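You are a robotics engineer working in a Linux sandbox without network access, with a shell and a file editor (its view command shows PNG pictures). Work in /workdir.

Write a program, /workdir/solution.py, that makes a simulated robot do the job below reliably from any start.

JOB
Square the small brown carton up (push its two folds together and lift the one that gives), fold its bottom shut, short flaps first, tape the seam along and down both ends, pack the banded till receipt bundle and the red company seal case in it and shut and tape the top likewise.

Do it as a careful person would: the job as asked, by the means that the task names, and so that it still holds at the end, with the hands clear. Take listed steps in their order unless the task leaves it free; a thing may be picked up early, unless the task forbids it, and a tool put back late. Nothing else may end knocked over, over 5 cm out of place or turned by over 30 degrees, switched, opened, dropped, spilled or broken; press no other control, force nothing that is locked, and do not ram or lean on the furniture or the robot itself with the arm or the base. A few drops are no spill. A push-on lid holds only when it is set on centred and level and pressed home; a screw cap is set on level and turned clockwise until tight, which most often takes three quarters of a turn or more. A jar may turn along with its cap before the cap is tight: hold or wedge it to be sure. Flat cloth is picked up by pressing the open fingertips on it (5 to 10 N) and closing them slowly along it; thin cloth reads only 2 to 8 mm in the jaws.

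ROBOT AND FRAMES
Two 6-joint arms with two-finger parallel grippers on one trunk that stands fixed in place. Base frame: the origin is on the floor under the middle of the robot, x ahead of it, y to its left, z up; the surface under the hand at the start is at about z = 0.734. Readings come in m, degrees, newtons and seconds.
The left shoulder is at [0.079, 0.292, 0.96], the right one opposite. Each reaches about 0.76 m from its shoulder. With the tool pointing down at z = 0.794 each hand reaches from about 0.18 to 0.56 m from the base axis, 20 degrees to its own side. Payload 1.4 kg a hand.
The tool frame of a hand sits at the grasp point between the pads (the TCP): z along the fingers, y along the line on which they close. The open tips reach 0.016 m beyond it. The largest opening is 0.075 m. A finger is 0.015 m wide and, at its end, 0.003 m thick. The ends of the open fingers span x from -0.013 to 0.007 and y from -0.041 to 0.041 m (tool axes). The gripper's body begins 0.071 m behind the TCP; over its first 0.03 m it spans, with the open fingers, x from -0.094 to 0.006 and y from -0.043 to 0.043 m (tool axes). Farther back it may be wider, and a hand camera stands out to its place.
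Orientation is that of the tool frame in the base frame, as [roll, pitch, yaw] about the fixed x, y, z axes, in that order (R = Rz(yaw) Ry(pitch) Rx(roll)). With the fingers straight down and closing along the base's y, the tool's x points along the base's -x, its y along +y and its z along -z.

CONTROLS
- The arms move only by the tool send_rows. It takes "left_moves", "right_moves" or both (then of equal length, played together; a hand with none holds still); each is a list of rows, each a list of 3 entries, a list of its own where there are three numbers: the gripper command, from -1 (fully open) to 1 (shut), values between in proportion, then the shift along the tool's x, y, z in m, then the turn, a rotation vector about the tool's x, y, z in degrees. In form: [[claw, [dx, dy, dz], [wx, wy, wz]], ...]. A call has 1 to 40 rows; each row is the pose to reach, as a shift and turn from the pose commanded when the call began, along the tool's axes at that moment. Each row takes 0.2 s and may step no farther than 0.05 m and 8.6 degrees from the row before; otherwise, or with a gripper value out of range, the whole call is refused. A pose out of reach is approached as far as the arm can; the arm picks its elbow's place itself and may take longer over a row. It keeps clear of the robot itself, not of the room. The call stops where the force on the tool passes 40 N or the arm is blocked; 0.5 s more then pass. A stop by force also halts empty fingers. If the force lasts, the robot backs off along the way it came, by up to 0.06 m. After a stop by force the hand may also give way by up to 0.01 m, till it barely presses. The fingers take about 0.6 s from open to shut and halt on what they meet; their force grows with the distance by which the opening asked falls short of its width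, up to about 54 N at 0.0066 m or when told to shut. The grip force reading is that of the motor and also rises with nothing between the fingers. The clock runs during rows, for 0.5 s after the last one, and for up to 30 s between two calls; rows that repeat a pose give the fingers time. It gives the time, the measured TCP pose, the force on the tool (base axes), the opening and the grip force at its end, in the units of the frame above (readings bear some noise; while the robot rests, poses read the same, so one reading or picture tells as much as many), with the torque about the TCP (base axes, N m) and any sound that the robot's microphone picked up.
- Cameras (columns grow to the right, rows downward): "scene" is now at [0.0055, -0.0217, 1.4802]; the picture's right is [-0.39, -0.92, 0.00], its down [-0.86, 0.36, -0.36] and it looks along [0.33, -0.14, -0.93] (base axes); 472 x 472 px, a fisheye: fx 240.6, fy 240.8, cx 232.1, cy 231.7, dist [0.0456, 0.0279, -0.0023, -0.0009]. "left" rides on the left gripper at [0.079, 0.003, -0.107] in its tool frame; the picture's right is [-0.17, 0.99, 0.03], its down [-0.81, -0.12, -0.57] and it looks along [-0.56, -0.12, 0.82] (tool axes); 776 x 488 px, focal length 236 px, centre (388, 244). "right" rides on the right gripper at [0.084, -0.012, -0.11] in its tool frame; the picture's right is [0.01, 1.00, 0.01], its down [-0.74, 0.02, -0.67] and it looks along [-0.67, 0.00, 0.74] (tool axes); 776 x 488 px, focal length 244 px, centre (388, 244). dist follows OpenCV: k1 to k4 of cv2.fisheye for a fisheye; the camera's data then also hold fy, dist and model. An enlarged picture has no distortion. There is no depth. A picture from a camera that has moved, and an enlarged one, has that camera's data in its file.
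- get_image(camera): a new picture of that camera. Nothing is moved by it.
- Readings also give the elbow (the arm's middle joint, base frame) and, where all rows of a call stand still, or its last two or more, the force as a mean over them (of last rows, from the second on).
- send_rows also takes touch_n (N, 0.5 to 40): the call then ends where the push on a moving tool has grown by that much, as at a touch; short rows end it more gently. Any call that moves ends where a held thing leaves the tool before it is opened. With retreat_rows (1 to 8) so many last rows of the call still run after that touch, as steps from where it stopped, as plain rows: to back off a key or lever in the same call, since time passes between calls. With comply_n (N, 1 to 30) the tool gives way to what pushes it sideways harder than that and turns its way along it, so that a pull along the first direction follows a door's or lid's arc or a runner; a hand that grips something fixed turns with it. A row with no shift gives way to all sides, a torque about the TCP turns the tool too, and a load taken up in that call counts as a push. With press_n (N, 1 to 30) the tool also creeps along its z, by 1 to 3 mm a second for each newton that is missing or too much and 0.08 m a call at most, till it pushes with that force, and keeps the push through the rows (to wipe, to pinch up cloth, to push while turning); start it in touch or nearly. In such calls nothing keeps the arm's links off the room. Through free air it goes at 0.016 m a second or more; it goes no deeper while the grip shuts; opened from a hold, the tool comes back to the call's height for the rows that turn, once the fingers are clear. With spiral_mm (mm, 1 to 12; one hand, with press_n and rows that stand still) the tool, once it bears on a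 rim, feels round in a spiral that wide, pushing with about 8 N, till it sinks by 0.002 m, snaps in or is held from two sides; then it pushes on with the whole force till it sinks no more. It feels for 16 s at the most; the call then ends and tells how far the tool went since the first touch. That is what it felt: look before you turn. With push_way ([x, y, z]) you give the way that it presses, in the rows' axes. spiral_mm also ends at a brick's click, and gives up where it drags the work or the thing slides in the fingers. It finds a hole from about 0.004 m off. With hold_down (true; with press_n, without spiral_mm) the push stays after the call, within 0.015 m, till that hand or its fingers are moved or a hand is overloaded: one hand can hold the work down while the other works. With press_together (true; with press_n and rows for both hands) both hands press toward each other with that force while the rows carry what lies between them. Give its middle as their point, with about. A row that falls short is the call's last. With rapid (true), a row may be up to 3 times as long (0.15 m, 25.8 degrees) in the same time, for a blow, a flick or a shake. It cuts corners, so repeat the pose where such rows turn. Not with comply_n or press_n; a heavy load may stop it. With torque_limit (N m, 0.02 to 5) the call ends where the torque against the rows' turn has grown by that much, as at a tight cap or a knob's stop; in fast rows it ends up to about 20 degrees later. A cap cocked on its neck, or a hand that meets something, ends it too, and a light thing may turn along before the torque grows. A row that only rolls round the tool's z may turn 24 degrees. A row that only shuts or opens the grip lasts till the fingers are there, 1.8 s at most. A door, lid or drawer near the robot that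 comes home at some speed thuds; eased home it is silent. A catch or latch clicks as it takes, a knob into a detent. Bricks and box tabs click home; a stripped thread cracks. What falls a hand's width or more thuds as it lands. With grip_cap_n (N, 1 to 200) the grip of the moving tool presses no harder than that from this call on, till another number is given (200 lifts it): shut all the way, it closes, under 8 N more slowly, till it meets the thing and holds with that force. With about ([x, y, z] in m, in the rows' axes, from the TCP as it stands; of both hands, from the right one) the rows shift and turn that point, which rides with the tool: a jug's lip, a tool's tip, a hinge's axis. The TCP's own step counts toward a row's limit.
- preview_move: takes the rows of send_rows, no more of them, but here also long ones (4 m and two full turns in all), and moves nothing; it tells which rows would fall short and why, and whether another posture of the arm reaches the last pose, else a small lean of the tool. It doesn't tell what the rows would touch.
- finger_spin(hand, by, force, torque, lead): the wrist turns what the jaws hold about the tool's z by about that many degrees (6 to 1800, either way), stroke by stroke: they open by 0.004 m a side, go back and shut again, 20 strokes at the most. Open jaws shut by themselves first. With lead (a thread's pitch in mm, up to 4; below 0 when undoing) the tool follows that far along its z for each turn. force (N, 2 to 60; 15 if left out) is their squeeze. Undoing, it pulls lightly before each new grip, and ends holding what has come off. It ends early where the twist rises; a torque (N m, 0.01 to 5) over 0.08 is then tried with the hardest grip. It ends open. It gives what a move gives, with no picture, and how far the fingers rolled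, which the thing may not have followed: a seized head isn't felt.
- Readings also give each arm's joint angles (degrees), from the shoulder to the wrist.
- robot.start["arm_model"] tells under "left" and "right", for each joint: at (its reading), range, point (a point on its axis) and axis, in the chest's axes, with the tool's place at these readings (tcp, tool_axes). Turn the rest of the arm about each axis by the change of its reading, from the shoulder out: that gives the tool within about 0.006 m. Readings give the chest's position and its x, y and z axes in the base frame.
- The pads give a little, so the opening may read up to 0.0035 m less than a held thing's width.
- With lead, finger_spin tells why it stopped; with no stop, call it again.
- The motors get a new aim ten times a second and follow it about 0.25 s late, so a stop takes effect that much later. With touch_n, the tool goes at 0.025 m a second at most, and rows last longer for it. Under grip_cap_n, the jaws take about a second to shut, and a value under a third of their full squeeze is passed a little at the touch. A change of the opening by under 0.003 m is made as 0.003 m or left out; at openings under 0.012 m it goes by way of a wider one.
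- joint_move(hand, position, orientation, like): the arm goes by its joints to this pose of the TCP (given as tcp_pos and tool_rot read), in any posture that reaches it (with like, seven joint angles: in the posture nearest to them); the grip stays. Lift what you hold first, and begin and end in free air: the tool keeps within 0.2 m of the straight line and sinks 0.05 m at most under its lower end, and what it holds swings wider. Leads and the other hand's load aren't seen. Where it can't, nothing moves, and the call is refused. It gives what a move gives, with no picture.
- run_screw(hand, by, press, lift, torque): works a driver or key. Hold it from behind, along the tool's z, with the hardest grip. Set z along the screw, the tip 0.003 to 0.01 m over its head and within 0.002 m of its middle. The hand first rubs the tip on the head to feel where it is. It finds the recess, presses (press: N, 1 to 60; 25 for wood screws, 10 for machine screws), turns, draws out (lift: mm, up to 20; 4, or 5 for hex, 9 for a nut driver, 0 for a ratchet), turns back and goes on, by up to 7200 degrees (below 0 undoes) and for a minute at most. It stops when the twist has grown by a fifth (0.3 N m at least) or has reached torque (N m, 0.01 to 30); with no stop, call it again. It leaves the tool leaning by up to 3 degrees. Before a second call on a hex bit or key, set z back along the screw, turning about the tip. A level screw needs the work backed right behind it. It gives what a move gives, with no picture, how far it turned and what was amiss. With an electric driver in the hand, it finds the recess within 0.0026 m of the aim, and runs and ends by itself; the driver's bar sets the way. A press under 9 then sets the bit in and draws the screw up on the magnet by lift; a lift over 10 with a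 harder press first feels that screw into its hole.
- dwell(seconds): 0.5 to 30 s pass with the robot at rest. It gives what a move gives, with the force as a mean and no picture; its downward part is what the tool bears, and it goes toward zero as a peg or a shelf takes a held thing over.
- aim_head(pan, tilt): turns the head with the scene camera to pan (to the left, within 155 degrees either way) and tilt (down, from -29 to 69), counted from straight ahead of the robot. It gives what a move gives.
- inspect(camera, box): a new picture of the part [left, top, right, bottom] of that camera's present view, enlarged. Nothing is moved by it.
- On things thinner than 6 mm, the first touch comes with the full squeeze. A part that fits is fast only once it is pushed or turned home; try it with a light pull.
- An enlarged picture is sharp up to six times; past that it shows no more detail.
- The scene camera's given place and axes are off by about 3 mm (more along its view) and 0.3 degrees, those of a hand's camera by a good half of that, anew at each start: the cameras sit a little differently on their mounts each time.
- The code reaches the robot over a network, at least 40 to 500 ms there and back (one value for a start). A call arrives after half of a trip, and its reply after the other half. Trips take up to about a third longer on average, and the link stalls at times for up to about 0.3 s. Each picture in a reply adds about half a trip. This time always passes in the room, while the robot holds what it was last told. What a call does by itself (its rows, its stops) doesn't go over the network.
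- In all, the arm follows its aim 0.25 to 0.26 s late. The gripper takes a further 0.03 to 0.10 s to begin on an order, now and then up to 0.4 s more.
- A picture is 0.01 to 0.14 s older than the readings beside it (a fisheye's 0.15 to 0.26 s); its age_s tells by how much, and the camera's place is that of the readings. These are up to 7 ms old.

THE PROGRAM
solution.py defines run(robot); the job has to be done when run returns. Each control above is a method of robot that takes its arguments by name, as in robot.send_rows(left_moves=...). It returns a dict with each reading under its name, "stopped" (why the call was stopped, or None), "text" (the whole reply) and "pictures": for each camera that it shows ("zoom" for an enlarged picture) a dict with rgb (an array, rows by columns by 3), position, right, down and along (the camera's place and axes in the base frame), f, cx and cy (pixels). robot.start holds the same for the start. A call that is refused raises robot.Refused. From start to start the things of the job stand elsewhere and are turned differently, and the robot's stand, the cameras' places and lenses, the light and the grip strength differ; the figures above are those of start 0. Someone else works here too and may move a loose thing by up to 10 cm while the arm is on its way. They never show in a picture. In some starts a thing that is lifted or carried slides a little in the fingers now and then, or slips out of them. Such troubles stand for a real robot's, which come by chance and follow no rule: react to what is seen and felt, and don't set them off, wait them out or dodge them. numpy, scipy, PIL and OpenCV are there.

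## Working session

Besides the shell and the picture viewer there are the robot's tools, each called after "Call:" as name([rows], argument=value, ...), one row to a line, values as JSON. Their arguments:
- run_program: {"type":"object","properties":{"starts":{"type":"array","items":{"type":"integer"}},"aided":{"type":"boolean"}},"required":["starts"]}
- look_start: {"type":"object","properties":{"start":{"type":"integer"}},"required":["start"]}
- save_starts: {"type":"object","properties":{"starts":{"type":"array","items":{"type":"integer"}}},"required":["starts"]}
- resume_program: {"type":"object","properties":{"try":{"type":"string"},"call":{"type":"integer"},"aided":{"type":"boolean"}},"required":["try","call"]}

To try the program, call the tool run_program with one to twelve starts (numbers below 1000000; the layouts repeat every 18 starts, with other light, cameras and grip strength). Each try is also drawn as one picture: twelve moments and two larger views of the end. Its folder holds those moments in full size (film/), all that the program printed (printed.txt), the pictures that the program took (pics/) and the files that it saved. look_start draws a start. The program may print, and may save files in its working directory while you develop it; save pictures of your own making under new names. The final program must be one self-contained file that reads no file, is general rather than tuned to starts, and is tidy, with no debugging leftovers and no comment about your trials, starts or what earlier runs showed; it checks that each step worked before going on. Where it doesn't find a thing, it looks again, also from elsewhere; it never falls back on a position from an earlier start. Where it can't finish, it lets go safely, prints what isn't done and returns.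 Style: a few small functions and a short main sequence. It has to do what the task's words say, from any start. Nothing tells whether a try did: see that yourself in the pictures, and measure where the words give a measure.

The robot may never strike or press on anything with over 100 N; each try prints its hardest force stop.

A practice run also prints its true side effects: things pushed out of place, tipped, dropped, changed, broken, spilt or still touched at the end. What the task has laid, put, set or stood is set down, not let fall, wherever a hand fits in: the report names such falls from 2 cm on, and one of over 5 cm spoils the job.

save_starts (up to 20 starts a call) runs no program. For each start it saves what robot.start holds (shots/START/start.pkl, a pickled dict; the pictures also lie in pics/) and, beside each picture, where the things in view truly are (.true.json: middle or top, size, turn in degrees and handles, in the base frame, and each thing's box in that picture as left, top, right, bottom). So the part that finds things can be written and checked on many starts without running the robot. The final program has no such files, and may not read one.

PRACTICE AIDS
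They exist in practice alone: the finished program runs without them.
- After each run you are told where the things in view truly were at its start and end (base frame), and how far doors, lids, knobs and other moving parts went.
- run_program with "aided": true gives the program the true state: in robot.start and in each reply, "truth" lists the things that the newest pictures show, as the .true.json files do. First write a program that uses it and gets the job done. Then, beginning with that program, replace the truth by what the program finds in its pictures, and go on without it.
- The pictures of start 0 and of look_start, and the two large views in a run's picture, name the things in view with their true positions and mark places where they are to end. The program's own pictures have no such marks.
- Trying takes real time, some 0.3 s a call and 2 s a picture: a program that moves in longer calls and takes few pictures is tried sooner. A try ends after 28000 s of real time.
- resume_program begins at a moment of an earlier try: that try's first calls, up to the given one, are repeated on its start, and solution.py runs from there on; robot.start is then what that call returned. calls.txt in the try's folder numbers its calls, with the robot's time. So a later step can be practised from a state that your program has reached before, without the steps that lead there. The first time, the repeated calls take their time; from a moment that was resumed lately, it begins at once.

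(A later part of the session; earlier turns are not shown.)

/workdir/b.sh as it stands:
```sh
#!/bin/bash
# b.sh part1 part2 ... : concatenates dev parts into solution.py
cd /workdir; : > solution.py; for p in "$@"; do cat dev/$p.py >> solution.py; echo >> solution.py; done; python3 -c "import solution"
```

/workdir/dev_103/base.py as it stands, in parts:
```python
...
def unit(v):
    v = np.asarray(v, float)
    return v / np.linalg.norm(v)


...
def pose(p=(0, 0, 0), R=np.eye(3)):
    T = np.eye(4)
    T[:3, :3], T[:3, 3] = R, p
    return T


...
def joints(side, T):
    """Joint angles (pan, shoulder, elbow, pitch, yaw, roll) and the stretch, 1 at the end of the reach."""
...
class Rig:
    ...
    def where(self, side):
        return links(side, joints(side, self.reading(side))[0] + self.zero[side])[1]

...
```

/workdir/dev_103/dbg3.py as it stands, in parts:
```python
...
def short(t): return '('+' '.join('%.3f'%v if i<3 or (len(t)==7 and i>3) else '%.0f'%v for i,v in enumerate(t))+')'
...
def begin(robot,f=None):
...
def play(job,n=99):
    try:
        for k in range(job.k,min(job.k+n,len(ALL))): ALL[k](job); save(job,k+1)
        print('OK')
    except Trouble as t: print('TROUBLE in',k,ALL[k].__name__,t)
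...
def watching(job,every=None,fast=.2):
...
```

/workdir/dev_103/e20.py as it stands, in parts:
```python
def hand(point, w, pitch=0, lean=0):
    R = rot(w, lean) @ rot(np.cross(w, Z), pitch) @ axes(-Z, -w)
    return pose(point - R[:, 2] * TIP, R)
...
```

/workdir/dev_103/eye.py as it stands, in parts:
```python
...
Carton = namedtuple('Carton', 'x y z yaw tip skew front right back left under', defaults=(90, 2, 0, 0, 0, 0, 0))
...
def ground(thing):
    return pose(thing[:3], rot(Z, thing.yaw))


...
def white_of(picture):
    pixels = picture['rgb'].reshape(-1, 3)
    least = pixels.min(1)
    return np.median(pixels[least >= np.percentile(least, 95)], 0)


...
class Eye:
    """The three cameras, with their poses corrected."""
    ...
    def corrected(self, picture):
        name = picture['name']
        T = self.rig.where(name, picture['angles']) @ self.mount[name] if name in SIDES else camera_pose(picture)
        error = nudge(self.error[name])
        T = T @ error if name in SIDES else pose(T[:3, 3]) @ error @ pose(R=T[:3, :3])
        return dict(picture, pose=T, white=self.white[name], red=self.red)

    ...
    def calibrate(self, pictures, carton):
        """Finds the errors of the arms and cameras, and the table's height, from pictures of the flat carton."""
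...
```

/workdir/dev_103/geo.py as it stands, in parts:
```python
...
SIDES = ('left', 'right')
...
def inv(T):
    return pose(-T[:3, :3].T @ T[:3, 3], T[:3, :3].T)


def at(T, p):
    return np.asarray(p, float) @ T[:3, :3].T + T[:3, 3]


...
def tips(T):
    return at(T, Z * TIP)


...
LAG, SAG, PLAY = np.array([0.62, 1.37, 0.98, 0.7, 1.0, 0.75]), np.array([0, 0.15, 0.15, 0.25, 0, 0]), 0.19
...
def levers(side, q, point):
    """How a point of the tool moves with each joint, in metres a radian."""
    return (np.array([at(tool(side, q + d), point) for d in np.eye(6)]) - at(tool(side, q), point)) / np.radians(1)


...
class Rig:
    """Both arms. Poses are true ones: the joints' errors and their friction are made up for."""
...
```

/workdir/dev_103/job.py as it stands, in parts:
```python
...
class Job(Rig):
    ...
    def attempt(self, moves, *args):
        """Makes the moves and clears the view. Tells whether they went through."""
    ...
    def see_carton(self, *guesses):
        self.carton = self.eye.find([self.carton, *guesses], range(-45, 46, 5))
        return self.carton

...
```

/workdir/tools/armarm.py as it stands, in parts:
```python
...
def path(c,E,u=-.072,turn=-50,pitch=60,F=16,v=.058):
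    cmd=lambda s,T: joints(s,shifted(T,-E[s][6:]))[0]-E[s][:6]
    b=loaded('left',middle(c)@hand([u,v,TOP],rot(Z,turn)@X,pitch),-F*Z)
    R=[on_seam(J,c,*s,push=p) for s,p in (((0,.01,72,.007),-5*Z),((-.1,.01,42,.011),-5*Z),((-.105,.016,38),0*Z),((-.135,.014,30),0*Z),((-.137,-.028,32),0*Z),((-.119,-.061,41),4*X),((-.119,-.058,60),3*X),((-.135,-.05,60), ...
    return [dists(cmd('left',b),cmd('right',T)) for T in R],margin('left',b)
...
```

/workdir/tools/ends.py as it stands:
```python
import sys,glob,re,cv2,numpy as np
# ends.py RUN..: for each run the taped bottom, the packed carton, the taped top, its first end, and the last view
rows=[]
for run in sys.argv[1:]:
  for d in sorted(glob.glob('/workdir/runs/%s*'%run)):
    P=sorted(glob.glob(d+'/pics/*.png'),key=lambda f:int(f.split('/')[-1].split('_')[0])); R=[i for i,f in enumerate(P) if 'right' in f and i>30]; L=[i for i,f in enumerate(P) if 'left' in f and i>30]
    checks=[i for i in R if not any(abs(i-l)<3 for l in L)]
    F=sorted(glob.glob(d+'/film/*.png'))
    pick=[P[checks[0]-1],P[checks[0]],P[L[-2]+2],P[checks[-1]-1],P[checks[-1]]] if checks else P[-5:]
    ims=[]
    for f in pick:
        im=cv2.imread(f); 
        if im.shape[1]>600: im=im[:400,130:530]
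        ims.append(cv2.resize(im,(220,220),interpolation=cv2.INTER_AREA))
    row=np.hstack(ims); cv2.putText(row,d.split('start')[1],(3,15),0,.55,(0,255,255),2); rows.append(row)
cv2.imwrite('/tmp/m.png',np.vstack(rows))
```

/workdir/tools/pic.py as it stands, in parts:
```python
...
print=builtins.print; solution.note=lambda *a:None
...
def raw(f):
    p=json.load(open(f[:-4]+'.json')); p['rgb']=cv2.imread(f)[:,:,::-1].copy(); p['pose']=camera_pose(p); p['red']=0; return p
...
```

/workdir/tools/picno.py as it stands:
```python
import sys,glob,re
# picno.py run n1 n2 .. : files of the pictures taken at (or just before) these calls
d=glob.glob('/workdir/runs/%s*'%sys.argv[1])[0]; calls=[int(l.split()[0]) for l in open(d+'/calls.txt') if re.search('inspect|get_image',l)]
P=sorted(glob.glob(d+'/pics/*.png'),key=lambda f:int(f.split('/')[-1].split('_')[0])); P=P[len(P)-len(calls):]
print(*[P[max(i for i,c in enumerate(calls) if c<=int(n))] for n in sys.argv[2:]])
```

```bash
cd /workdir && cat runs/104_start202/calls.txt | sed -n 60,170p | cut -c1-140; ls runs/104_start202/pics/*.png | xargs -n1 basename | tr '\n' ' '
```

```text
60 100.1 s send_rows
61 101.7 s dwell
62 102.0 s get_image
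63 107.2 s send_rows
64 107.4 s inspect
65 117.9 s dwell
66 118.2 s get_image
67 118.8 s inspect
68 120.2 s dwell
69 120.5 s get_image
70 121.2 s inspect
71 121.7 s inspect
72 152.1 s inspect
73 155.5 s send_rows
74 155.8 s inspect
75 158.0 s send_rows
76 159.8 s send_rows
77 161.4 s send_rows
78 163.0 s send_rows
79 164.4 s send_rows
80 167.7 s send_rows
81 170.3 s send_rows
82 171.9 s send_rows
83 173.7 s send_rows
84 178.6 s send_rows
85 178.8 s inspect
86 179.4 s inspect
87 184.7 s send_rows
88 185.0 s inspect
89 190.4 s send_rows
90 195.5 s send_rows
91 195.8 s inspect
92 201.1 s send_rows
93 201.4 s inspect
94 206.9 s send_rows
95 211.9 s send_rows
96 212.2 s inspect
97 217.5 s send_rows
98 217.8 s inspect
99 223.3 s send_rows
100 228.4 s send_rows
101 228.7 s inspect
102 234.0 s send_rows
103 234.3 s inspect
104 239.7 s send_rows
105 244.7 s send_rows
106 245.0 s inspect
107 250.3 s send_rows
108 250.6 s inspect
109 256.0 s send_rows
110 261.0 s send_rows
111 261.3 s inspect
112 266.6 s send_rows
113 266.9 s inspect
114 272.4 s send_rows
115 277.4 s send_rows
116 277.7 s inspect
117 283.0 s send_rows
118 283.3 s inspect
119 288.8 s send_rows
120 293.9 s send_rows
121 294.1 s inspect
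122 299.4 s send_rows
123 299.7 s inspect
124 305.1 s send_rows
125 310.2 s send_rows
126 310.5 s inspect
127 315.7 s send_rows
128 316.0 s inspect
129 321.5 s send_rows
130 326.5 s send_rows
131 328.5 s send_rows
132 329.5 s joint_move
133 330.7 s send_rows
134 334.0 s send_rows
135 335.0 s joint_move
136 336.2 s send_rows
137 339.4 s send_rows
138 342.6 s send_rows
139 342.9 s inspect
140 347.9 s send_rows
141 348.2 s inspect
142 350.3 s send_rows
143 352.1 s send_rows
144 353.8 s send_rows
145 355.4 s send_rows
146 356.8 s send_rows
147 360.1 s send_rows
148 363.1 s send_rows
149 364.7 s send_rows
150 366.5 s send_rows
151 369.9 s send_rows
152 370.2 s inspect
153 371.7 s dwell
154 372.0 s get_image
155 372.9 s inspect
000_left.png 000_right.png 000_scene.png 007_scene.png 008_left.png 009_right.png 013_scene.png 014_zoom.png 015_zoom.png 019_left.png 023_left.png 026_left.png 030_left.png 034_left.png 038_left.png 042_left.png 046_left.png 052_right.png 056_right.png 060_right.png 064_right.png 069_right.png 073_right.png 078_right.png 082_right.png 085_zoom.png 088_scene.png 089_zoom.png 091_scene.png 092_zoom.png 093_zoom.png 094_zoom.png 097_zoom.png 110_zoom.png 111_zoom.png 114_zoom.png 118_zoom.png 121_zoom.png 125_zoom.png 127_zoom.png 131_zoom.png 133_zoom.png 137_zoom.png 139_zoom.png 143_zoom.png 145_zoom.png 149_zoom.png 151_zoom.png 155_zoom.png 157_zoom.png 161_zoom.png 163_zoom.png 176_zoom.png 178_zoom.png 190_zoom.png 192_scene.png 193_zoom.png 
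```

View /workdir/runs/104_start202/film.png

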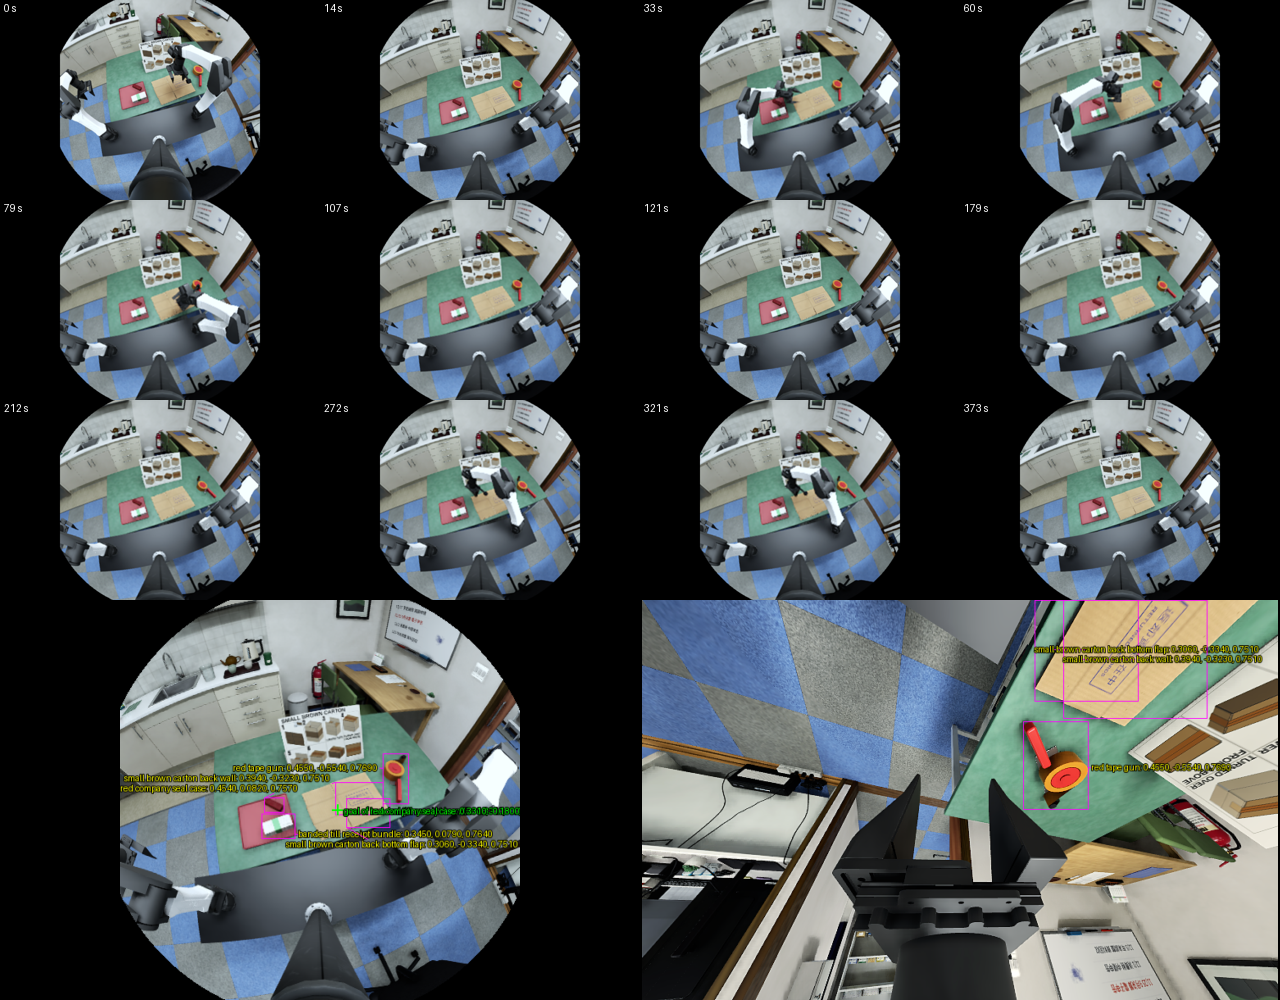

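```bash
cd /workdir; python3 tools/ends.py 104; cp /tmp/m.png /tmp/ends104.png; cat dev/dbg3.py dev/t1.py dev/t2.py dev/all.py; cat e.sh; cat p.sh; cat tools/mont.py | head -20
```

```text
import re,pickle,time,os,glob,traceback
np.set_printoptions(precision=3, suppress=True, linewidth=200)
TRUTH={}; LOG=[]; CALLS=[0]; JOB=[]; OUT=[]
_print=print
def log(*a): OUT.append(' '.join(map(str,a))); open('log.txt','w').write('\n'.join(OUT)+'\n')
def print(*a): _print('#%d'%CALLS[0],*a); log('#%d'%CALLS[0],*a)
class Spy:
    def __init__(s,r): s.r=r; s.start=r.start; s.Refused=r.Refused; s.note(r.start)
    def note(s,r):
        if r.get('truth'):
            s.fresh={t['name'].replace('small brown carton','c').strip():t for t in r['truth']}
            for n in ('outgoing goods tray','carton leaflet')+((NAMES['Bundle'],NAMES['Case']) if JOB and not JOB[0].eye.red else ()):
                if n in s.fresh:
                    if n in TRUTH and np.linalg.norm(d:=np.subtract(s.fresh[n]['centre'],TRUTH[n]['centre']))>.003: print('PUSHED',n[-7:],(d*1e3).round(),s.fresh[n]['yaw']-TRUTH[n]['yaw'],'since',TRUTH[n]['n'])
                    s.fresh[n]['n']=CALLS[0]
            TRUTH.update(s.fresh)
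        h=''.join(re.findall('heard:(.*)',r.get('text','')))
        if h: (print if re.sub('rip|snap|[, ]','',h) else log)('   heard',h)
        return r
    def __getattr__(s,n):
        if n=='fresh': return {}
        def f(**k):
            r=getattr(s.r,n)(**k); CALLS[0]+=1; return s.note(r)
        return f
def errs(g,sides=SIDES):
    return ' '.join('%s e%s F%s'%(s[0],np.round((g.where(s)[:3,3]-g.goal[s][:3,3])*1000).astype(int),np.round(g.last[s+'_force']).astype(int)) for s in sides)
def short(t): return '('+' '.join('%.3f'%v if i<3 or (len(t)==7 and i>3) else '%.0f'%v for i,v in enumerate(t))+')'
def brief():
    o=[]; T=JOB[0].robot.fresh
    for n,t in sorted(T.items()):
        if 'wall' in n and n!=max(k for k in T if 'wall' in k): continue
        if 'now' in t and 'flap' in n and (abs(t['now'])<3 or 'bottom' in n and JOB[0].carton and JOB[0].carton.under and abs(t['now']-90)<2): continue
        if 'now' in t: o.append('%s=%.0f' % (''.join(w[0] for w in n.split()[1:]).upper(), t['now']))
    for a,b in (('c','c back wall'),('c left wall','c right wall')):
        if a in T and b in T: o.append('%s y%s t%s'%((np.add(T[a]['centre'],T[b]['centre'])/2),T[a].get('yaw'),T[a].get('tilt'))); break
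    return ' '.join(o)
NAMES={'Gun':'red tape gun','Bundle':'banded till receipt bundle','Case':'red company seal case'}
def note(kind,*a):
    if not JOB: return
    if kind=='place': log(' place %.0f'%a[0][0],short(a[0][1][:4]))
    if kind=='tips' and isinstance(a[0],Job): log('   tips',*[(at(inv(middle(a[2]))@a[0].where(s),Z*TIP)*1000).round() for s in SIDES],'aim',(at(inv(middle(a[2]))@a[1][0],Z*TIP)*1000).round(),'lead',*a[3][:,3:].round())
    if kind=='square' and isinstance(a[0],Job): log('   square',a[2],*[(tips(inv(ground(a[1]))@a[0].where(s))*1000).round() for s in SIDES],'span %.0f lag %.0f'%(span(*map(a[0].where,SIDES))*1000,span(a[0].where('right'),a[0].goal['right'])*1000))
    if kind=='short': print('  !!',[l[:200] for l in a[0].split('\n') if 'short by' in l or 'stop' in l],[f.name+':%d'%f.lineno for f in traceback.extract_stack()[-6:-3]])
    if kind=='weight': log('   weight %.1f'%a[0].gun_weight,errs(a[0],['right']))
    if kind=='hand': log(' #%d hand %.2f'%(CALLS[0],a[0]),short(a[1]),(at(inv(ground(a[2])),a[1][:3])*1000).round(),errs(JOB[0],['left']),brief())
    if kind=='grip':
        g=JOB[0].robot.fresh.get('red tape gun'); G=JOB[0].where('right')@inv(WORK_GRIP); d=g and at(inv(G),[g['centre'],g['handles'][0]])
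        log('   grip %.1f %.1f %.1f'%tuple(a[0]*[1e3,1e3,1]),'%.2f'%a[1],g and 'true %s droop %.1f'%((d[0]*1000).round(),np.degrees((d[1]-d[0])[2]/.094)))
    if kind=='item':
        F=JOB[0].robot.fresh; c=F.get('c inside') or F.get('c'); M=c and inv(pose(c.get('centre') or c.get('top'),rot(Z,c['yaw'])))
        if c: log('  item',*[(n[:6],(at(M,t['centre'])*1000).round(),(t['yaw']-c['yaw'])%180,t.get('tilt')) for n,t in F.items() if n in (NAMES['Bundle'],NAMES['Case'])])
    if kind=='lane': log('  lane',np.round(a[1],2))
    if kind=='still': log(' #%d still %.2f %.0f mm %.0f'%(CALLS[0],a[0],*np.multiply(gap(ground(a[1]),ground(a[2])),[1000,1])))
    if kind=='survey':
        log(' survey %.2f'%a[3],short(a[0].carton[:4]),a[0].error); pickle.dump(dict(pics=a[2],truth=dict(TRUTH),wide=a[0].eye.wide,mount=a[0].eye.mount,place0=a[0].carton[:4]),open('D.pkl','wb'))
    if kind=='plan': pickle.dump(dict(p=a[0],carton=tuple(a[1]),gun=tuple(a[2]),truth=dict(TRUTH)),open('P.pkl','wb'))
    if kind=='find':
        p,gs,t,sh=a; T=JOB[0].robot.fresh.get(NAMES.get(type(t).__name__))
        log(' #%d see %.2f'%(CALLS[0],sh),short(t),'|',brief() if isinstance(t,Carton) else T and (T['centre'],T.get('yaw'),T.get('tilt')) or '')
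        if sh<.7: LOG.append(dict(n=CALLS[0],p=p,guesses=[(type(g).__name__,tuple(g)) for g in gs],thing=(type(t).__name__,tuple(t)),share=sh,truth=dict(JOB[0].robot.fresh))); pickle.dump(LOG,open('L.pkl','wb'))
ALL=[s for v in STEPS.values() for s in v]
def save(job,k):
    S={k:(type(v).__name__,tuple(v)) for k,v in vars(job).items() if isinstance(v,tuple) and hasattr(v,'_fields')}
    pickle.dump(dict(k=k,S=S,w=job.gun_weight,error=job.error,eye={k:getattr(job.eye,k) for k in ('wide','mount','white','error','red')}),open('S%d.pkl'%CALLS[0],'wb')); log('=== #%d t=%.0f'%(CALLS[0],job.last['clock']),k,ALL[k].__name__ if k<len(ALL) else 'END')
def begin(robot,f=None):
    robot=Spy(robot)
    if f is None: job=Job(robot); job.k=0
    else:
        job=Job.__new__(Job); Rig.__init__(job,robot); D=pickle.load(open('/workdir/runs/'+f,'rb')); job.error=D['error']; job.eye=Eye.__new__(Eye); vars(job.eye).update({'red':0,**D['eye']},rig=job,robot=robot); job.k=D.get('k'); job.gun_grip=WORK_GRIP; job.gun_weight=D.get('w',GUN_WEIGHT)
        for k,(t,v) in D['S'].items(): setattr(job,k,globals()[t](*v))
        for s in SIDES: job.goal[s]=job.where(s)
        CALLS[0]+=int(f.split('/S')[1][:-4])
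    JOB.append(job); return job
def play(job,n=99):
    try:
        for k in range(job.k,min(job.k+n,len(ALL))): ALL[k](job); save(job,k+1)
        print('OK')
    except Trouble as t: print('TROUBLE in',k,ALL[k].__name__,t)
def watch(job,label='',sides=SIDES):
    job.eye.zoom(job.carton._replace(tip=0,skew=90,under=0),job.carton); log('  #%d'%CALLS[0],label,errs(job,sides),'op',*['%.1f'%(job.opening(s)*1000) for s in sides],brief())
def watching(job,every=None,fast=.2):
    mv=job.move
    def move(left=None,right=None,**k):
        W=[None if w is None else np.reshape(w,(-1,4,4)) for w in (left,right)]; n=max(len(w) for w in W if w is not None); slow=k.get('speed',.15)<fast; e=every if every and slow else n
        for i in range(0,n,e):
            try: mv(*[None if w is None else w[i:i+e] for w in W],**k)
            finally:
                if slow: watch(job,sides=[s for s,w in zip(SIDES,W) if w is not None])
    job.move=move
LAGS=[]; _send=Rig.send
def _logged_send(s,aims):
    before={k:joints(k,s.reading(k))[0] for k in aims[0]}; _send(s,aims)
    for k in aims[0]: LAGS.append((CALLS[0],k,before[k],joints(k,s.sent[k])[0],joints(k,s.reading(k))[0],s.lead[k].copy(),[f.name for f in traceback.extract_stack()[-5:-1]],s.last[k+'_force'],s.opening(k),s.goal[k],s.where(k)))
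    pickle.dump(LAGS,open('J.pkl','wb'))
Rig.send=_logged_send
def run(robot): play(begin(robot),5)
def run(robot):
    global watch
    job=begin(robot,'097_start18/S308.pkl'); w=watch
    def watch(job,label='',sides=SIDES): w(job,label,sides); note('item')
    crease(job,(LEFT,RIGHT)); mv=job.move
    watching(job,1); centre_goods(job); job.move=mv; fold_shut(job); watch(job)
def run(robot): play(begin(robot))
#!/bin/bash
# e.sh part <<EOF python using put()/rep() EOF : edit, then build with the test part
cd /workdir; (echo "import sys; sys.path+=['tools']; from sub import *"; cat) | python3 - && ./b.sh geo eye moves plan job dbg3 ${1:-t1}
#!/bin/bash
# p.sh cols scale run calls.. : montage of the pictures at these calls
cd /workdir; c=$1; s=$2; shift 2; tools/mont.py /tmp/m.png $c $s $(python3 tools/picno.py "$@")
#!/usr/bin/env python3
"""mont.py out cols scale files... (file may have :l,t,r,b crop)"""
import sys
from PIL import Image, ImageDraw
out,cols,scale=sys.argv[1],int(sys.argv[2]),float(sys.argv[3])
ims=[]
for f in sys.argv[4:]:
    crop=None
    if ':' in f: f,c=f.split(':'); crop=[int(v) for v in c.split(',')]
    im=Image.open(f).convert('RGB')
    if crop: im=im.crop(crop)
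    im=im.resize((int(im.width*scale),int(im.height*scale)),Image.LANCZOS)
    ImageDraw.Draw(im).text((3,3),f.split('/')[-1][:-4],fill=(255,255,0))
    ims.append(im)
w=max(i.width for i in ims);h=max(i.height for i in ims)
rows=(len(ims)+cols-1)//cols
W=Image.new('RGB',(w*min(cols,len(ims)),h*rows))
for i,im in enumerate(ims): W.paste(im,((i%cols)*w,(i//cols)*h))
W.save(out);print(W.size)
```

View /workdir/runs/104_start202/pics/121_zoom.png

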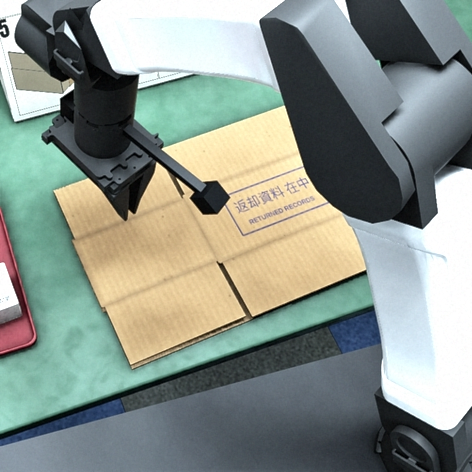

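```bash
cd /workdir && cat > dev/t2.py <<'E'
def run(robot):
    job=begin(robot); play(job,1); log('places',short(job.standing),short(job.lying))
    watching(job,1)
    for _ in range(2):
        job.attempt(slide, job.see_carton(), job.lying)
    job.see_carton()
E
./e.sh t2 </dev/null
```

```text
(no output)
```

View /tmp/ends104.png

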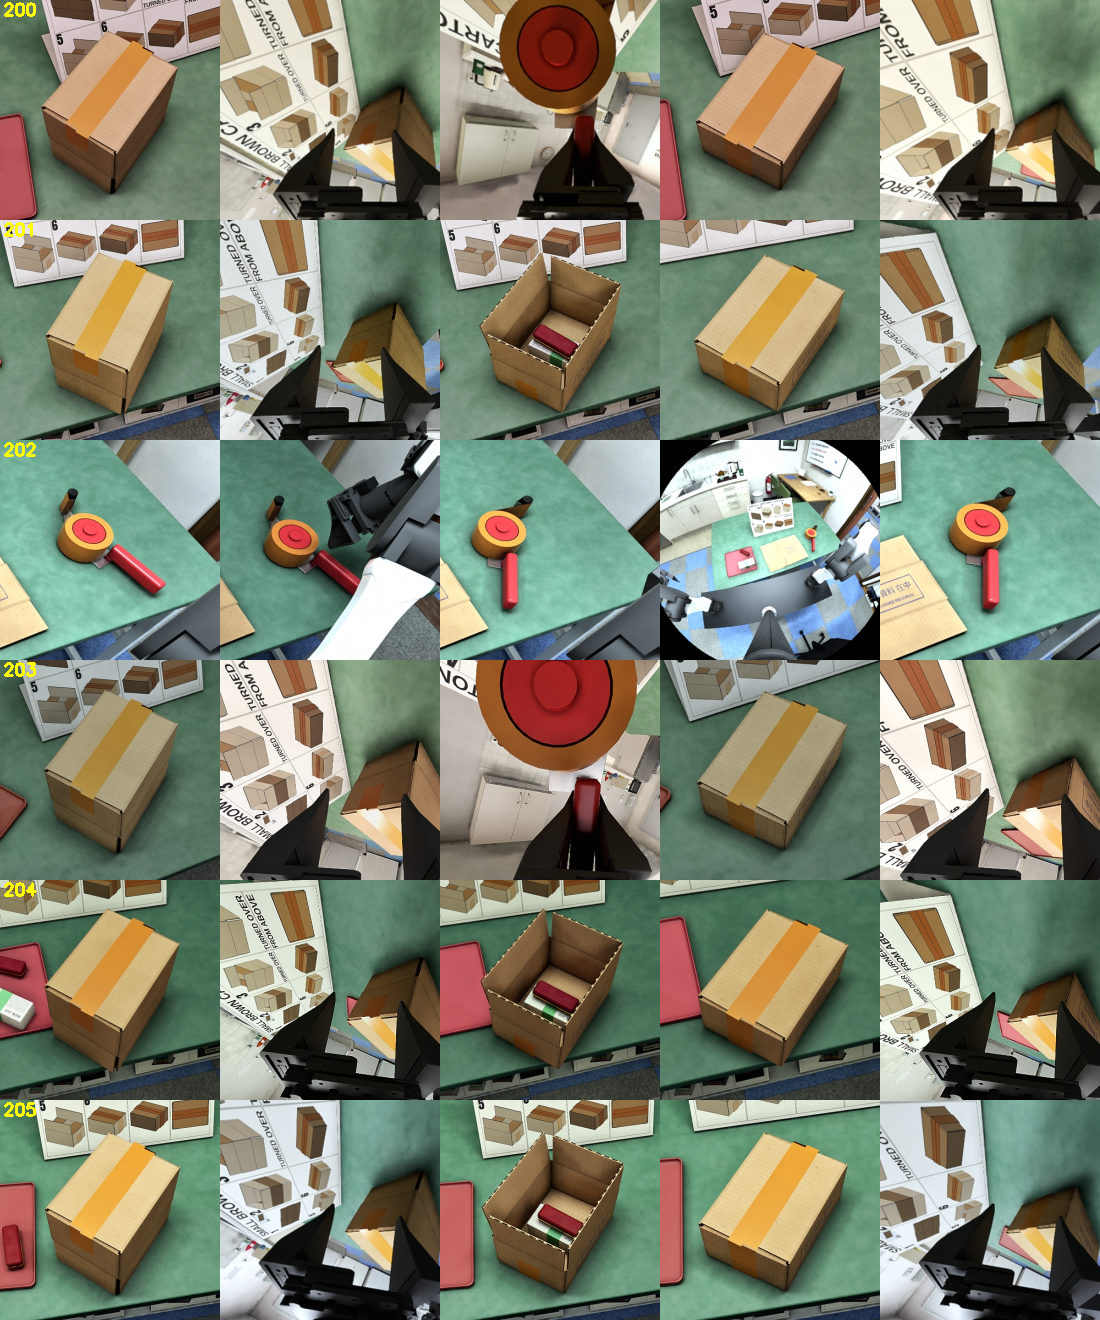

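Call:
run_program(starts=[202], aided=true)

```text
start 202: the program ran to its end; ended at 219 s after 119 calls; force stops 0; side effects: none; picture: runs/105_start202/film.png
truly, at the start (base frame, m): banded till receipt bundle middle [0.345, 0.079, 0.764], turned 97.0 degrees; small brown carton inside top [0.329, -0.182, 0.818], turned -82.0 degrees; red company seal case middle [0.454, 0.082, 0.757], turned -131.0 degrees; small brown carton front bottom flap middle [0.285, -0.188, 0.742], turned to 0.0 degrees (shut 90.0, open 0.0); small brown carton left bottom flap middle [0.285, -0.157, 0.748], turned to 0.0 degrees (shut 90.0, open 0.0); small brown carton back bottom flap middle [0.306, -0.336, 0.751], turned to 0.0 degrees (shut 90.0, open 0.0); small brown carton left wall middle [0.369, -0.146, 0.748], turned to 2.0 degrees (shut 90.0, open 0.0); small brown carton back wall middle [0.394, -0.324, 0.751], turned to 178.0 degrees (shut 90.0, open 0.0); small brown carton front top flap middle [0.461, -0.163, 0.742], turned to 0.0 degrees (shut 90.0, open 0.0); small brown carton left top flap middle [0.453, -0.134, 0.748], turned to 0.0 degrees (shut 90.0, open 0.0); small brown carton back top flap middle [0.482, -0.311, 0.751], turned to 0.0 degrees (shut 90.0, open 0.0); outgoing goods tray middle [0.393, 0.135, 0.746], turned -87.0 degrees; carton leaflet middle [0.715, -0.232, 0.873], turned -86.0 degrees; red tape gun middle [0.458, -0.557, 0.769], turned -27.0 degrees
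truly, at the end (base frame, m): small brown carton middle [0.429, -0.15, 0.742], turned -91.0 degrees; banded till receipt bundle middle [0.345, 0.079, 0.764], turned 97.0 degrees; small brown carton inside top [0.384, -0.15, 0.818], turned -91.0 degrees; red company seal case middle [0.454, 0.082, 0.757], turned -131.0 degrees; small brown carton back bottom flap middle [0.338, -0.299, 0.751], turned to 0.0 degrees (shut 90.0, open 0.0); red tape gun middle [0.431, -0.648, 0.769], turned 20.0 degrees
truly, parts that move: small brown carton front bottom flap turns from 90 (shut) to 0 (open) degrees: 0 at the start, 0 to 0 on the way, 0 at the end; small brown carton left bottom flap turns from 90 (shut) to 0 (open) degrees: 0 at the start, 0 to 0 on the way, 0 at the end; small brown carton back bottom flap turns from 90 (shut) to 0 (open) degrees: 0 at the start, 0 to 0 on the way, 0 at the end; small brown carton left wall turns from 90 (shut) to 0 (open) degrees: 2 at the start, 2 to 2 on the way, 2 at the end; small brown carton back wall turns from 90 (shut) to 0 (open) degrees: 178 at the start, 178 to 178 on the way, 178 at the end; small brown carton front top flap turns from 90 (shut) to 0 (open) degrees: 0 at the start, 0 to 0 on the way, 0 at the end; small brown carton left top flap turns from 90 (shut) to 0 (open) degrees: 0 at the start, 0 to 0 on the way, 0 at the end; small brown carton back top flap turns from 90 (shut) to 0 (open) degrees: 0 at the start, 0 to 0 on the way, 0 at the end
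#48   !! ["right hand out of reach, approached as far as the arm can: row 9 (row 9: the arm would meet the robot's body; short by 0.003 m and 8.0 degrees)"] ['look_round:639', 'swing:256', 'move:252']
#52   !! ["right hand out of reach, approached as far as the arm can: row 1 (row 1: the arm would meet the robot's body; short by 0.016 m and 7.0 degrees)"] ['look_round:639', 'swing:256', 'move:252']
#56   !! ["right hand out of reach, approached as far as the arm can: row 1 (row 1: the arm would meet the robot's body; short by 0.014 m and 8.0 degrees)"] ['look_round:639', 'swing:256', 'move:252']
#60   !! ["right hand out of reach, approached as far as the arm can: row 1 (row 1: the arm would meet the robot's body; short by 0.002 m and 4.0 degrees)"] ['look_round:639', 'swing:256', 'move:252']
#64   !! ["right hand out of reach, approached as far as the arm can: row 1 (row 1: the arm would meet the robot's body; short by 0.01 m and 8.0 degrees)"] ['look_round:639', 'swing:256', 'move:252']
#90 OK
```

```bash
cd /workdir && grep -v '!!' runs/105_start202/log.txt | cut -c1-420; ./p.sh 4 0.45 105 0 >/dev/null 2>&1; cd runs/104_start202/pics; ../../../tools/mont.py /tmp/m.png 4 0.35 019_left.png 023_left.png 026_left.png 030_left.png 034_left.png 038_left.png 042_left.png 046_left.png 052_right.png 056_right.png 060_right.png 064_right.png 069_right.png 073_right.png 078_right.png 082_right.png
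```

```text
 #12 see 1.00 (0.389 -0.251 0.734 -82 90 2 0 0 0 0 0) | BW=178 [ 0.384 -0.249  0.746] y-82.0 t0
 #69 still 1.00 0 mm 0
 survey 0.88 (0.388 -0.254 0.738 -82) {'left': array([ 0.499,  0.299,  0.183,  0.366, -1.158, -7.398,  0.006,  0.004, -0.003]), 'right': array([ 0.374,  0.601,  0.399, -1.796, -2.233, -0.713,  0.002,  0.   ,  0.004])}
 #72 see 0.58 (0.463 -0.563 0.738 -28) | ([0.458, -0.557, 0.769], -27.0, 0)
 #75 see 0.58 (0.463 -0.563 0.738 -28) | ([0.458, -0.557, 0.769], -27.0, 0)
 #76 see 1.00 (0.388 -0.254 0.738 -82 90 2 0 0 0 0 0) | BW=178 [ 0.384 -0.249  0.746] y-82.0 t0
 place 3 (0.420 -0.140 0.738 -45)
 place 4 (0.420 -0.230 0.738 -90)
 place 3 (0.440 -0.650 0.738 20)
 #77 see 0.61 (0.464 -0.563 0.738 -28) | ([0.458, -0.557, 0.769], -27.0, 0)
 #79 still 0.63 1 mm 1
   weight 4.7 r e[-19  13 -23] F[ -1   0 -10]
   weight 4.5 r e[-18  13 -22] F[ -1  -1 -10]
 #90 see 0.61 (0.437 -0.652 0.738 19) | ([0.431, -0.648, 0.769], 20.0, 0)
=== #90 t=175 1 square_up
#90 OK
places (0.420 -0.140 0.738 -45 0 90 0 0 0 0 0) (0.420 -0.230 0.738 -90 90 2 0 0 0 0 0)
 #91 see 1.00 (0.388 -0.254 0.738 -82 90 2 0 0 0 0 0) | BW=178 [ 0.384 -0.249  0.746] y-82.0 t0
 #93 still 0.63 0 mm 0
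  #95  r e[-2 -1  1] F[ 0 -1  6] op 9.8 LW=2 [ 0.384 -0.249  0.746] y-82.0 t0
  #97  r e[ 0  0 10] F[ 2  0 10] op 9.8 LW=2 [ 0.384 -0.249  0.746] y-82.0 t0
  #99  r e[-5 -2 10] F[-9 -5  6] op 9.9 LW=2 [ 0.434 -0.219  0.746] y-87.0 t0
  #101  r e[6 3 3] F[ 0  0 -2] op 9.9 LW=2 [ 0.433 -0.219  0.746] y-87.0 t0
  #103  r e[ 1  0 -2] F[-1 -2 -4] op 9.9 LW=2 [ 0.433 -0.219  0.746] y-87.0 t0
 #105 see 1.00 (0.438 -0.224 0.738 -87 90 2 0 0 0 0 0) | 
 #107 still 0.96 0 mm 0
  #109  r e[-2 -1  1] F[0 0 4] op 9.9 LW=2 [ 0.433 -0.22   0.747] y-87.0 t2
  #111  r e[ 0 -1 11] F[ 2 -2  9] op 9.8 LW=2 [ 0.433 -0.22   0.747] y-87.0 t2
  #113  r e[27 -1 12] F[9 1 5] op 10.0 LW=2 [ 0.428 -0.226  0.747] y-91.0 t2
  #115  r e[ 6 -1  2] F[-1  0 -2] op 9.8 LW=2 [ 0.428 -0.225  0.747] y-91.0 t2
  #117  r e[ 3  0 -1] F[ 0  0 -4] op 9.9 LW=2 [ 0.428 -0.225  0.746] y-91.0 t0
 #119 see 1.00 (0.432 -0.230 0.738 -91 90 2 0 0 0 0 0) | 
(1084, 680)
```

View /tmp/m.png

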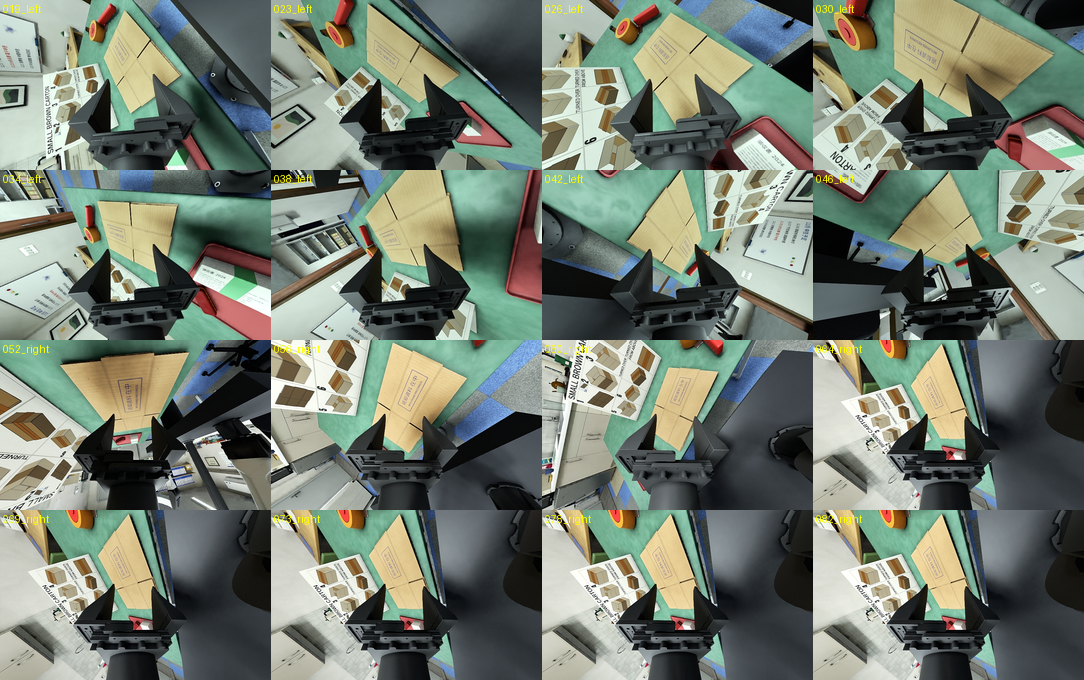

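```bash
cd /workdir && cat tools/pic.py; cat runs/104_start202/pics/064_right.json | head -c 900; cat > /tmp/c.py <<'E'
import sys; sys.path[:0]=['/workdir','/workdir/tools']
from solution import *
from solution import _print
import json,glob,pickle
def load(f):
    d=json.load(open(f[:-4]+'.json')); d['rgb']=cv2.imread(f)[...,::-1].copy(); return d
D=pickle.load(open('/workdir/runs/105_start202/D.pkl','rb'))
_print(D['pics'][1].keys())
for p in D['pics'][9:]: _print(p['angles'].round())
E
python3 /tmp/c.py
```

```text
import sys,json,glob,subprocess; sys.path[:0]=['/workdir','/workdir/tools']
import builtins
from solution import *
import solution
print=builtins.print; solution.note=lambda *a:None
np.set_printoptions(precision=3,suppress=True,linewidth=200)
def raw(f):
    p=json.load(open(f[:-4]+'.json')); p['rgb']=cv2.imread(f)[:,:,::-1].copy(); p['pose']=camera_pose(p); p['red']=0; return p
def whites(run):
    """white of the scene camera as balance() would set it, and the flat carton"""
    F=sorted(glob.glob('/workdir/runs/%s/pics/*.png'%run)); S=[f for f in F if 'scene' in f]; z=[f for f in F if 'zoom' in f][0]
    o=raw([f for f in S if f<z][-1]); o['white']=w=white_of(o); p=dict(raw(z),white=w)
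    c=fit(p,search(o,Carton(0.4,-0.1,TABLE,-90),range(-85,90,5),1))[2]
    return np.median(p['rgb'][covered_by(p,shape(c))],0)/[0.88,0.76,0.53],c
def pics(run,*calls):
    w,c=whites(run)
    return [dict(raw(f),white=w) for f in subprocess.check_output(['python3','/workdir/tools/picno.py',run,*map(str,calls)]).decode().split()]
def overlay(p,t):
    im=p['rgb'].copy(); cv2.drawContours(im,cv2.findContours(np.uint8(covered_by(p,shape(t))),cv2.RETR_LIST,cv2.CHAIN_APPROX_NONE)[0],-1,(0,255,255),1)
    return np.hstack([im,cv2.cvtColor(np.uint8(colour_of(t)(p)*255),cv2.COLOR_GRAY2RGB)])[:,:,::-1]
{"position": [0.1307, -0.3064, 1.0024], "right": [-0.79, 0.3287, -0.5174], "down": [0.0405, 0.8703, 0.491], "along": [0.6117, 0.3669, -0.7009], "f": 205.8, "cx": 388.0, "cy": 244.0, "age_s": 0.033}dict_keys(['position', 'right', 'down', 'along', 'f', 'cx', 'cy', 'age_s', 'rgb', 'name', 'angles', 'pose', 'white', 'red'])
[ -15.   36.   84.   77.   22. -106.]
[  14.  -25.  151.   27.   -6. -105.]
[ 69. -14. 148.  52. -47. -37.]
[ 51. -26. 148.  51. -33. -13.]
[ 51. -25. 148.  51. -33. -13.]
[ 51. -25. 148.  51. -33. -13.]
[ 51. -25. 148.  51. -33. -13.]
[ 51. -25. 148.  51. -33. -13.]
```

```bash
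cd /workdir && cat > /tmp/c.py <<'E'
from pic import *
import pickle
D=pickle.load(open('/workdir/runs/105_start202/D.pkl','rb'))
def eye_for():
    rig=Rig.__new__(Rig); rig.error={s:np.zeros(9) for s in SIDES}
    e=Eye.__new__(Eye); e.rig=rig; e.wide=D['wide']; e.mount=D['mount']; e.white={n:white_of(p) for n,p in e.wide.items()}; e.error={n:np.zeros(6) for n in e.wide}; e.red=0; return e
F=sorted(glob.glob('/workdir/runs/104_start202/pics/*.png'))
P=[dict(raw('/workdir/runs/104_start202/pics/015_zoom.png'),name='scene')]
for f in F:
    n,s=f.split('/')[-1][:-4].split('_')
    if 15<int(n)<85:
        p=raw(f); U,_,V=np.linalg.svd(p['pose'][:3,:3]); T=pose(p['position'],U@V)@inv(D['mount'][s]); q=joints(s,T)[0]
        wrist=np.tanh(levers(s,q,[-0.035,0,-0.105])[3:,2]/0.012); P.append(dict(p,name=s,angles=q-PLAY*np.r_[0,0,0,wrist]))
for pics_ in (P,D['pics']):
    e=eye_for(); c=Carton(.389,-.251,.734,-82); ps=[e.corrected(p) for p in pics_]
    c,sh=e.calibrate(ps,c); print(np.array(c[:4]),sh,e.rig.error)
    T=hand(at(ground(c),[-.12,0,.007]),unit([.35,.17,0])); q=joints('right',T)[0]; print(' tips off',(tips(e.rig.where('right',q))-tips(T))*1000)
E
PYTHONPATH=$PYTHONPATH:/workdir/tools python3 /tmp/c.py; tools/mont.py /tmp/m.png 4 0.55 runs/104_start202/pics/{111,114,118,121,125,127,161,163}_zoom.png
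```

```text
[  0.385  -0.254   0.735 -82.137] 0.8638028638028638 {'left': array([ 0.548,  0.053,  1.327, -0.373, -1.103, -7.412,  0.004,  0.003, -0.001]), 'right': array([ 0.005,  1.205,  0.069, -1.859, -2.304, -1.057, -0.   ,  0.002,  0.002])}
 tips off [ 6.504 -3.857 -6.298]
[  0.388  -0.254   0.738 -82.268] 0.8771353482260184 {'left': array([ 0.502,  0.299,  0.18 ,  0.369, -1.158, -7.397,  0.006,  0.004, -0.003]), 'right': array([ 0.377,  0.602,  0.394, -1.791, -2.233, -0.713,  0.002,  0.   ,  0.004])}
 tips off [ 7.077 -2.903 -1.872]
(1036, 518)
```

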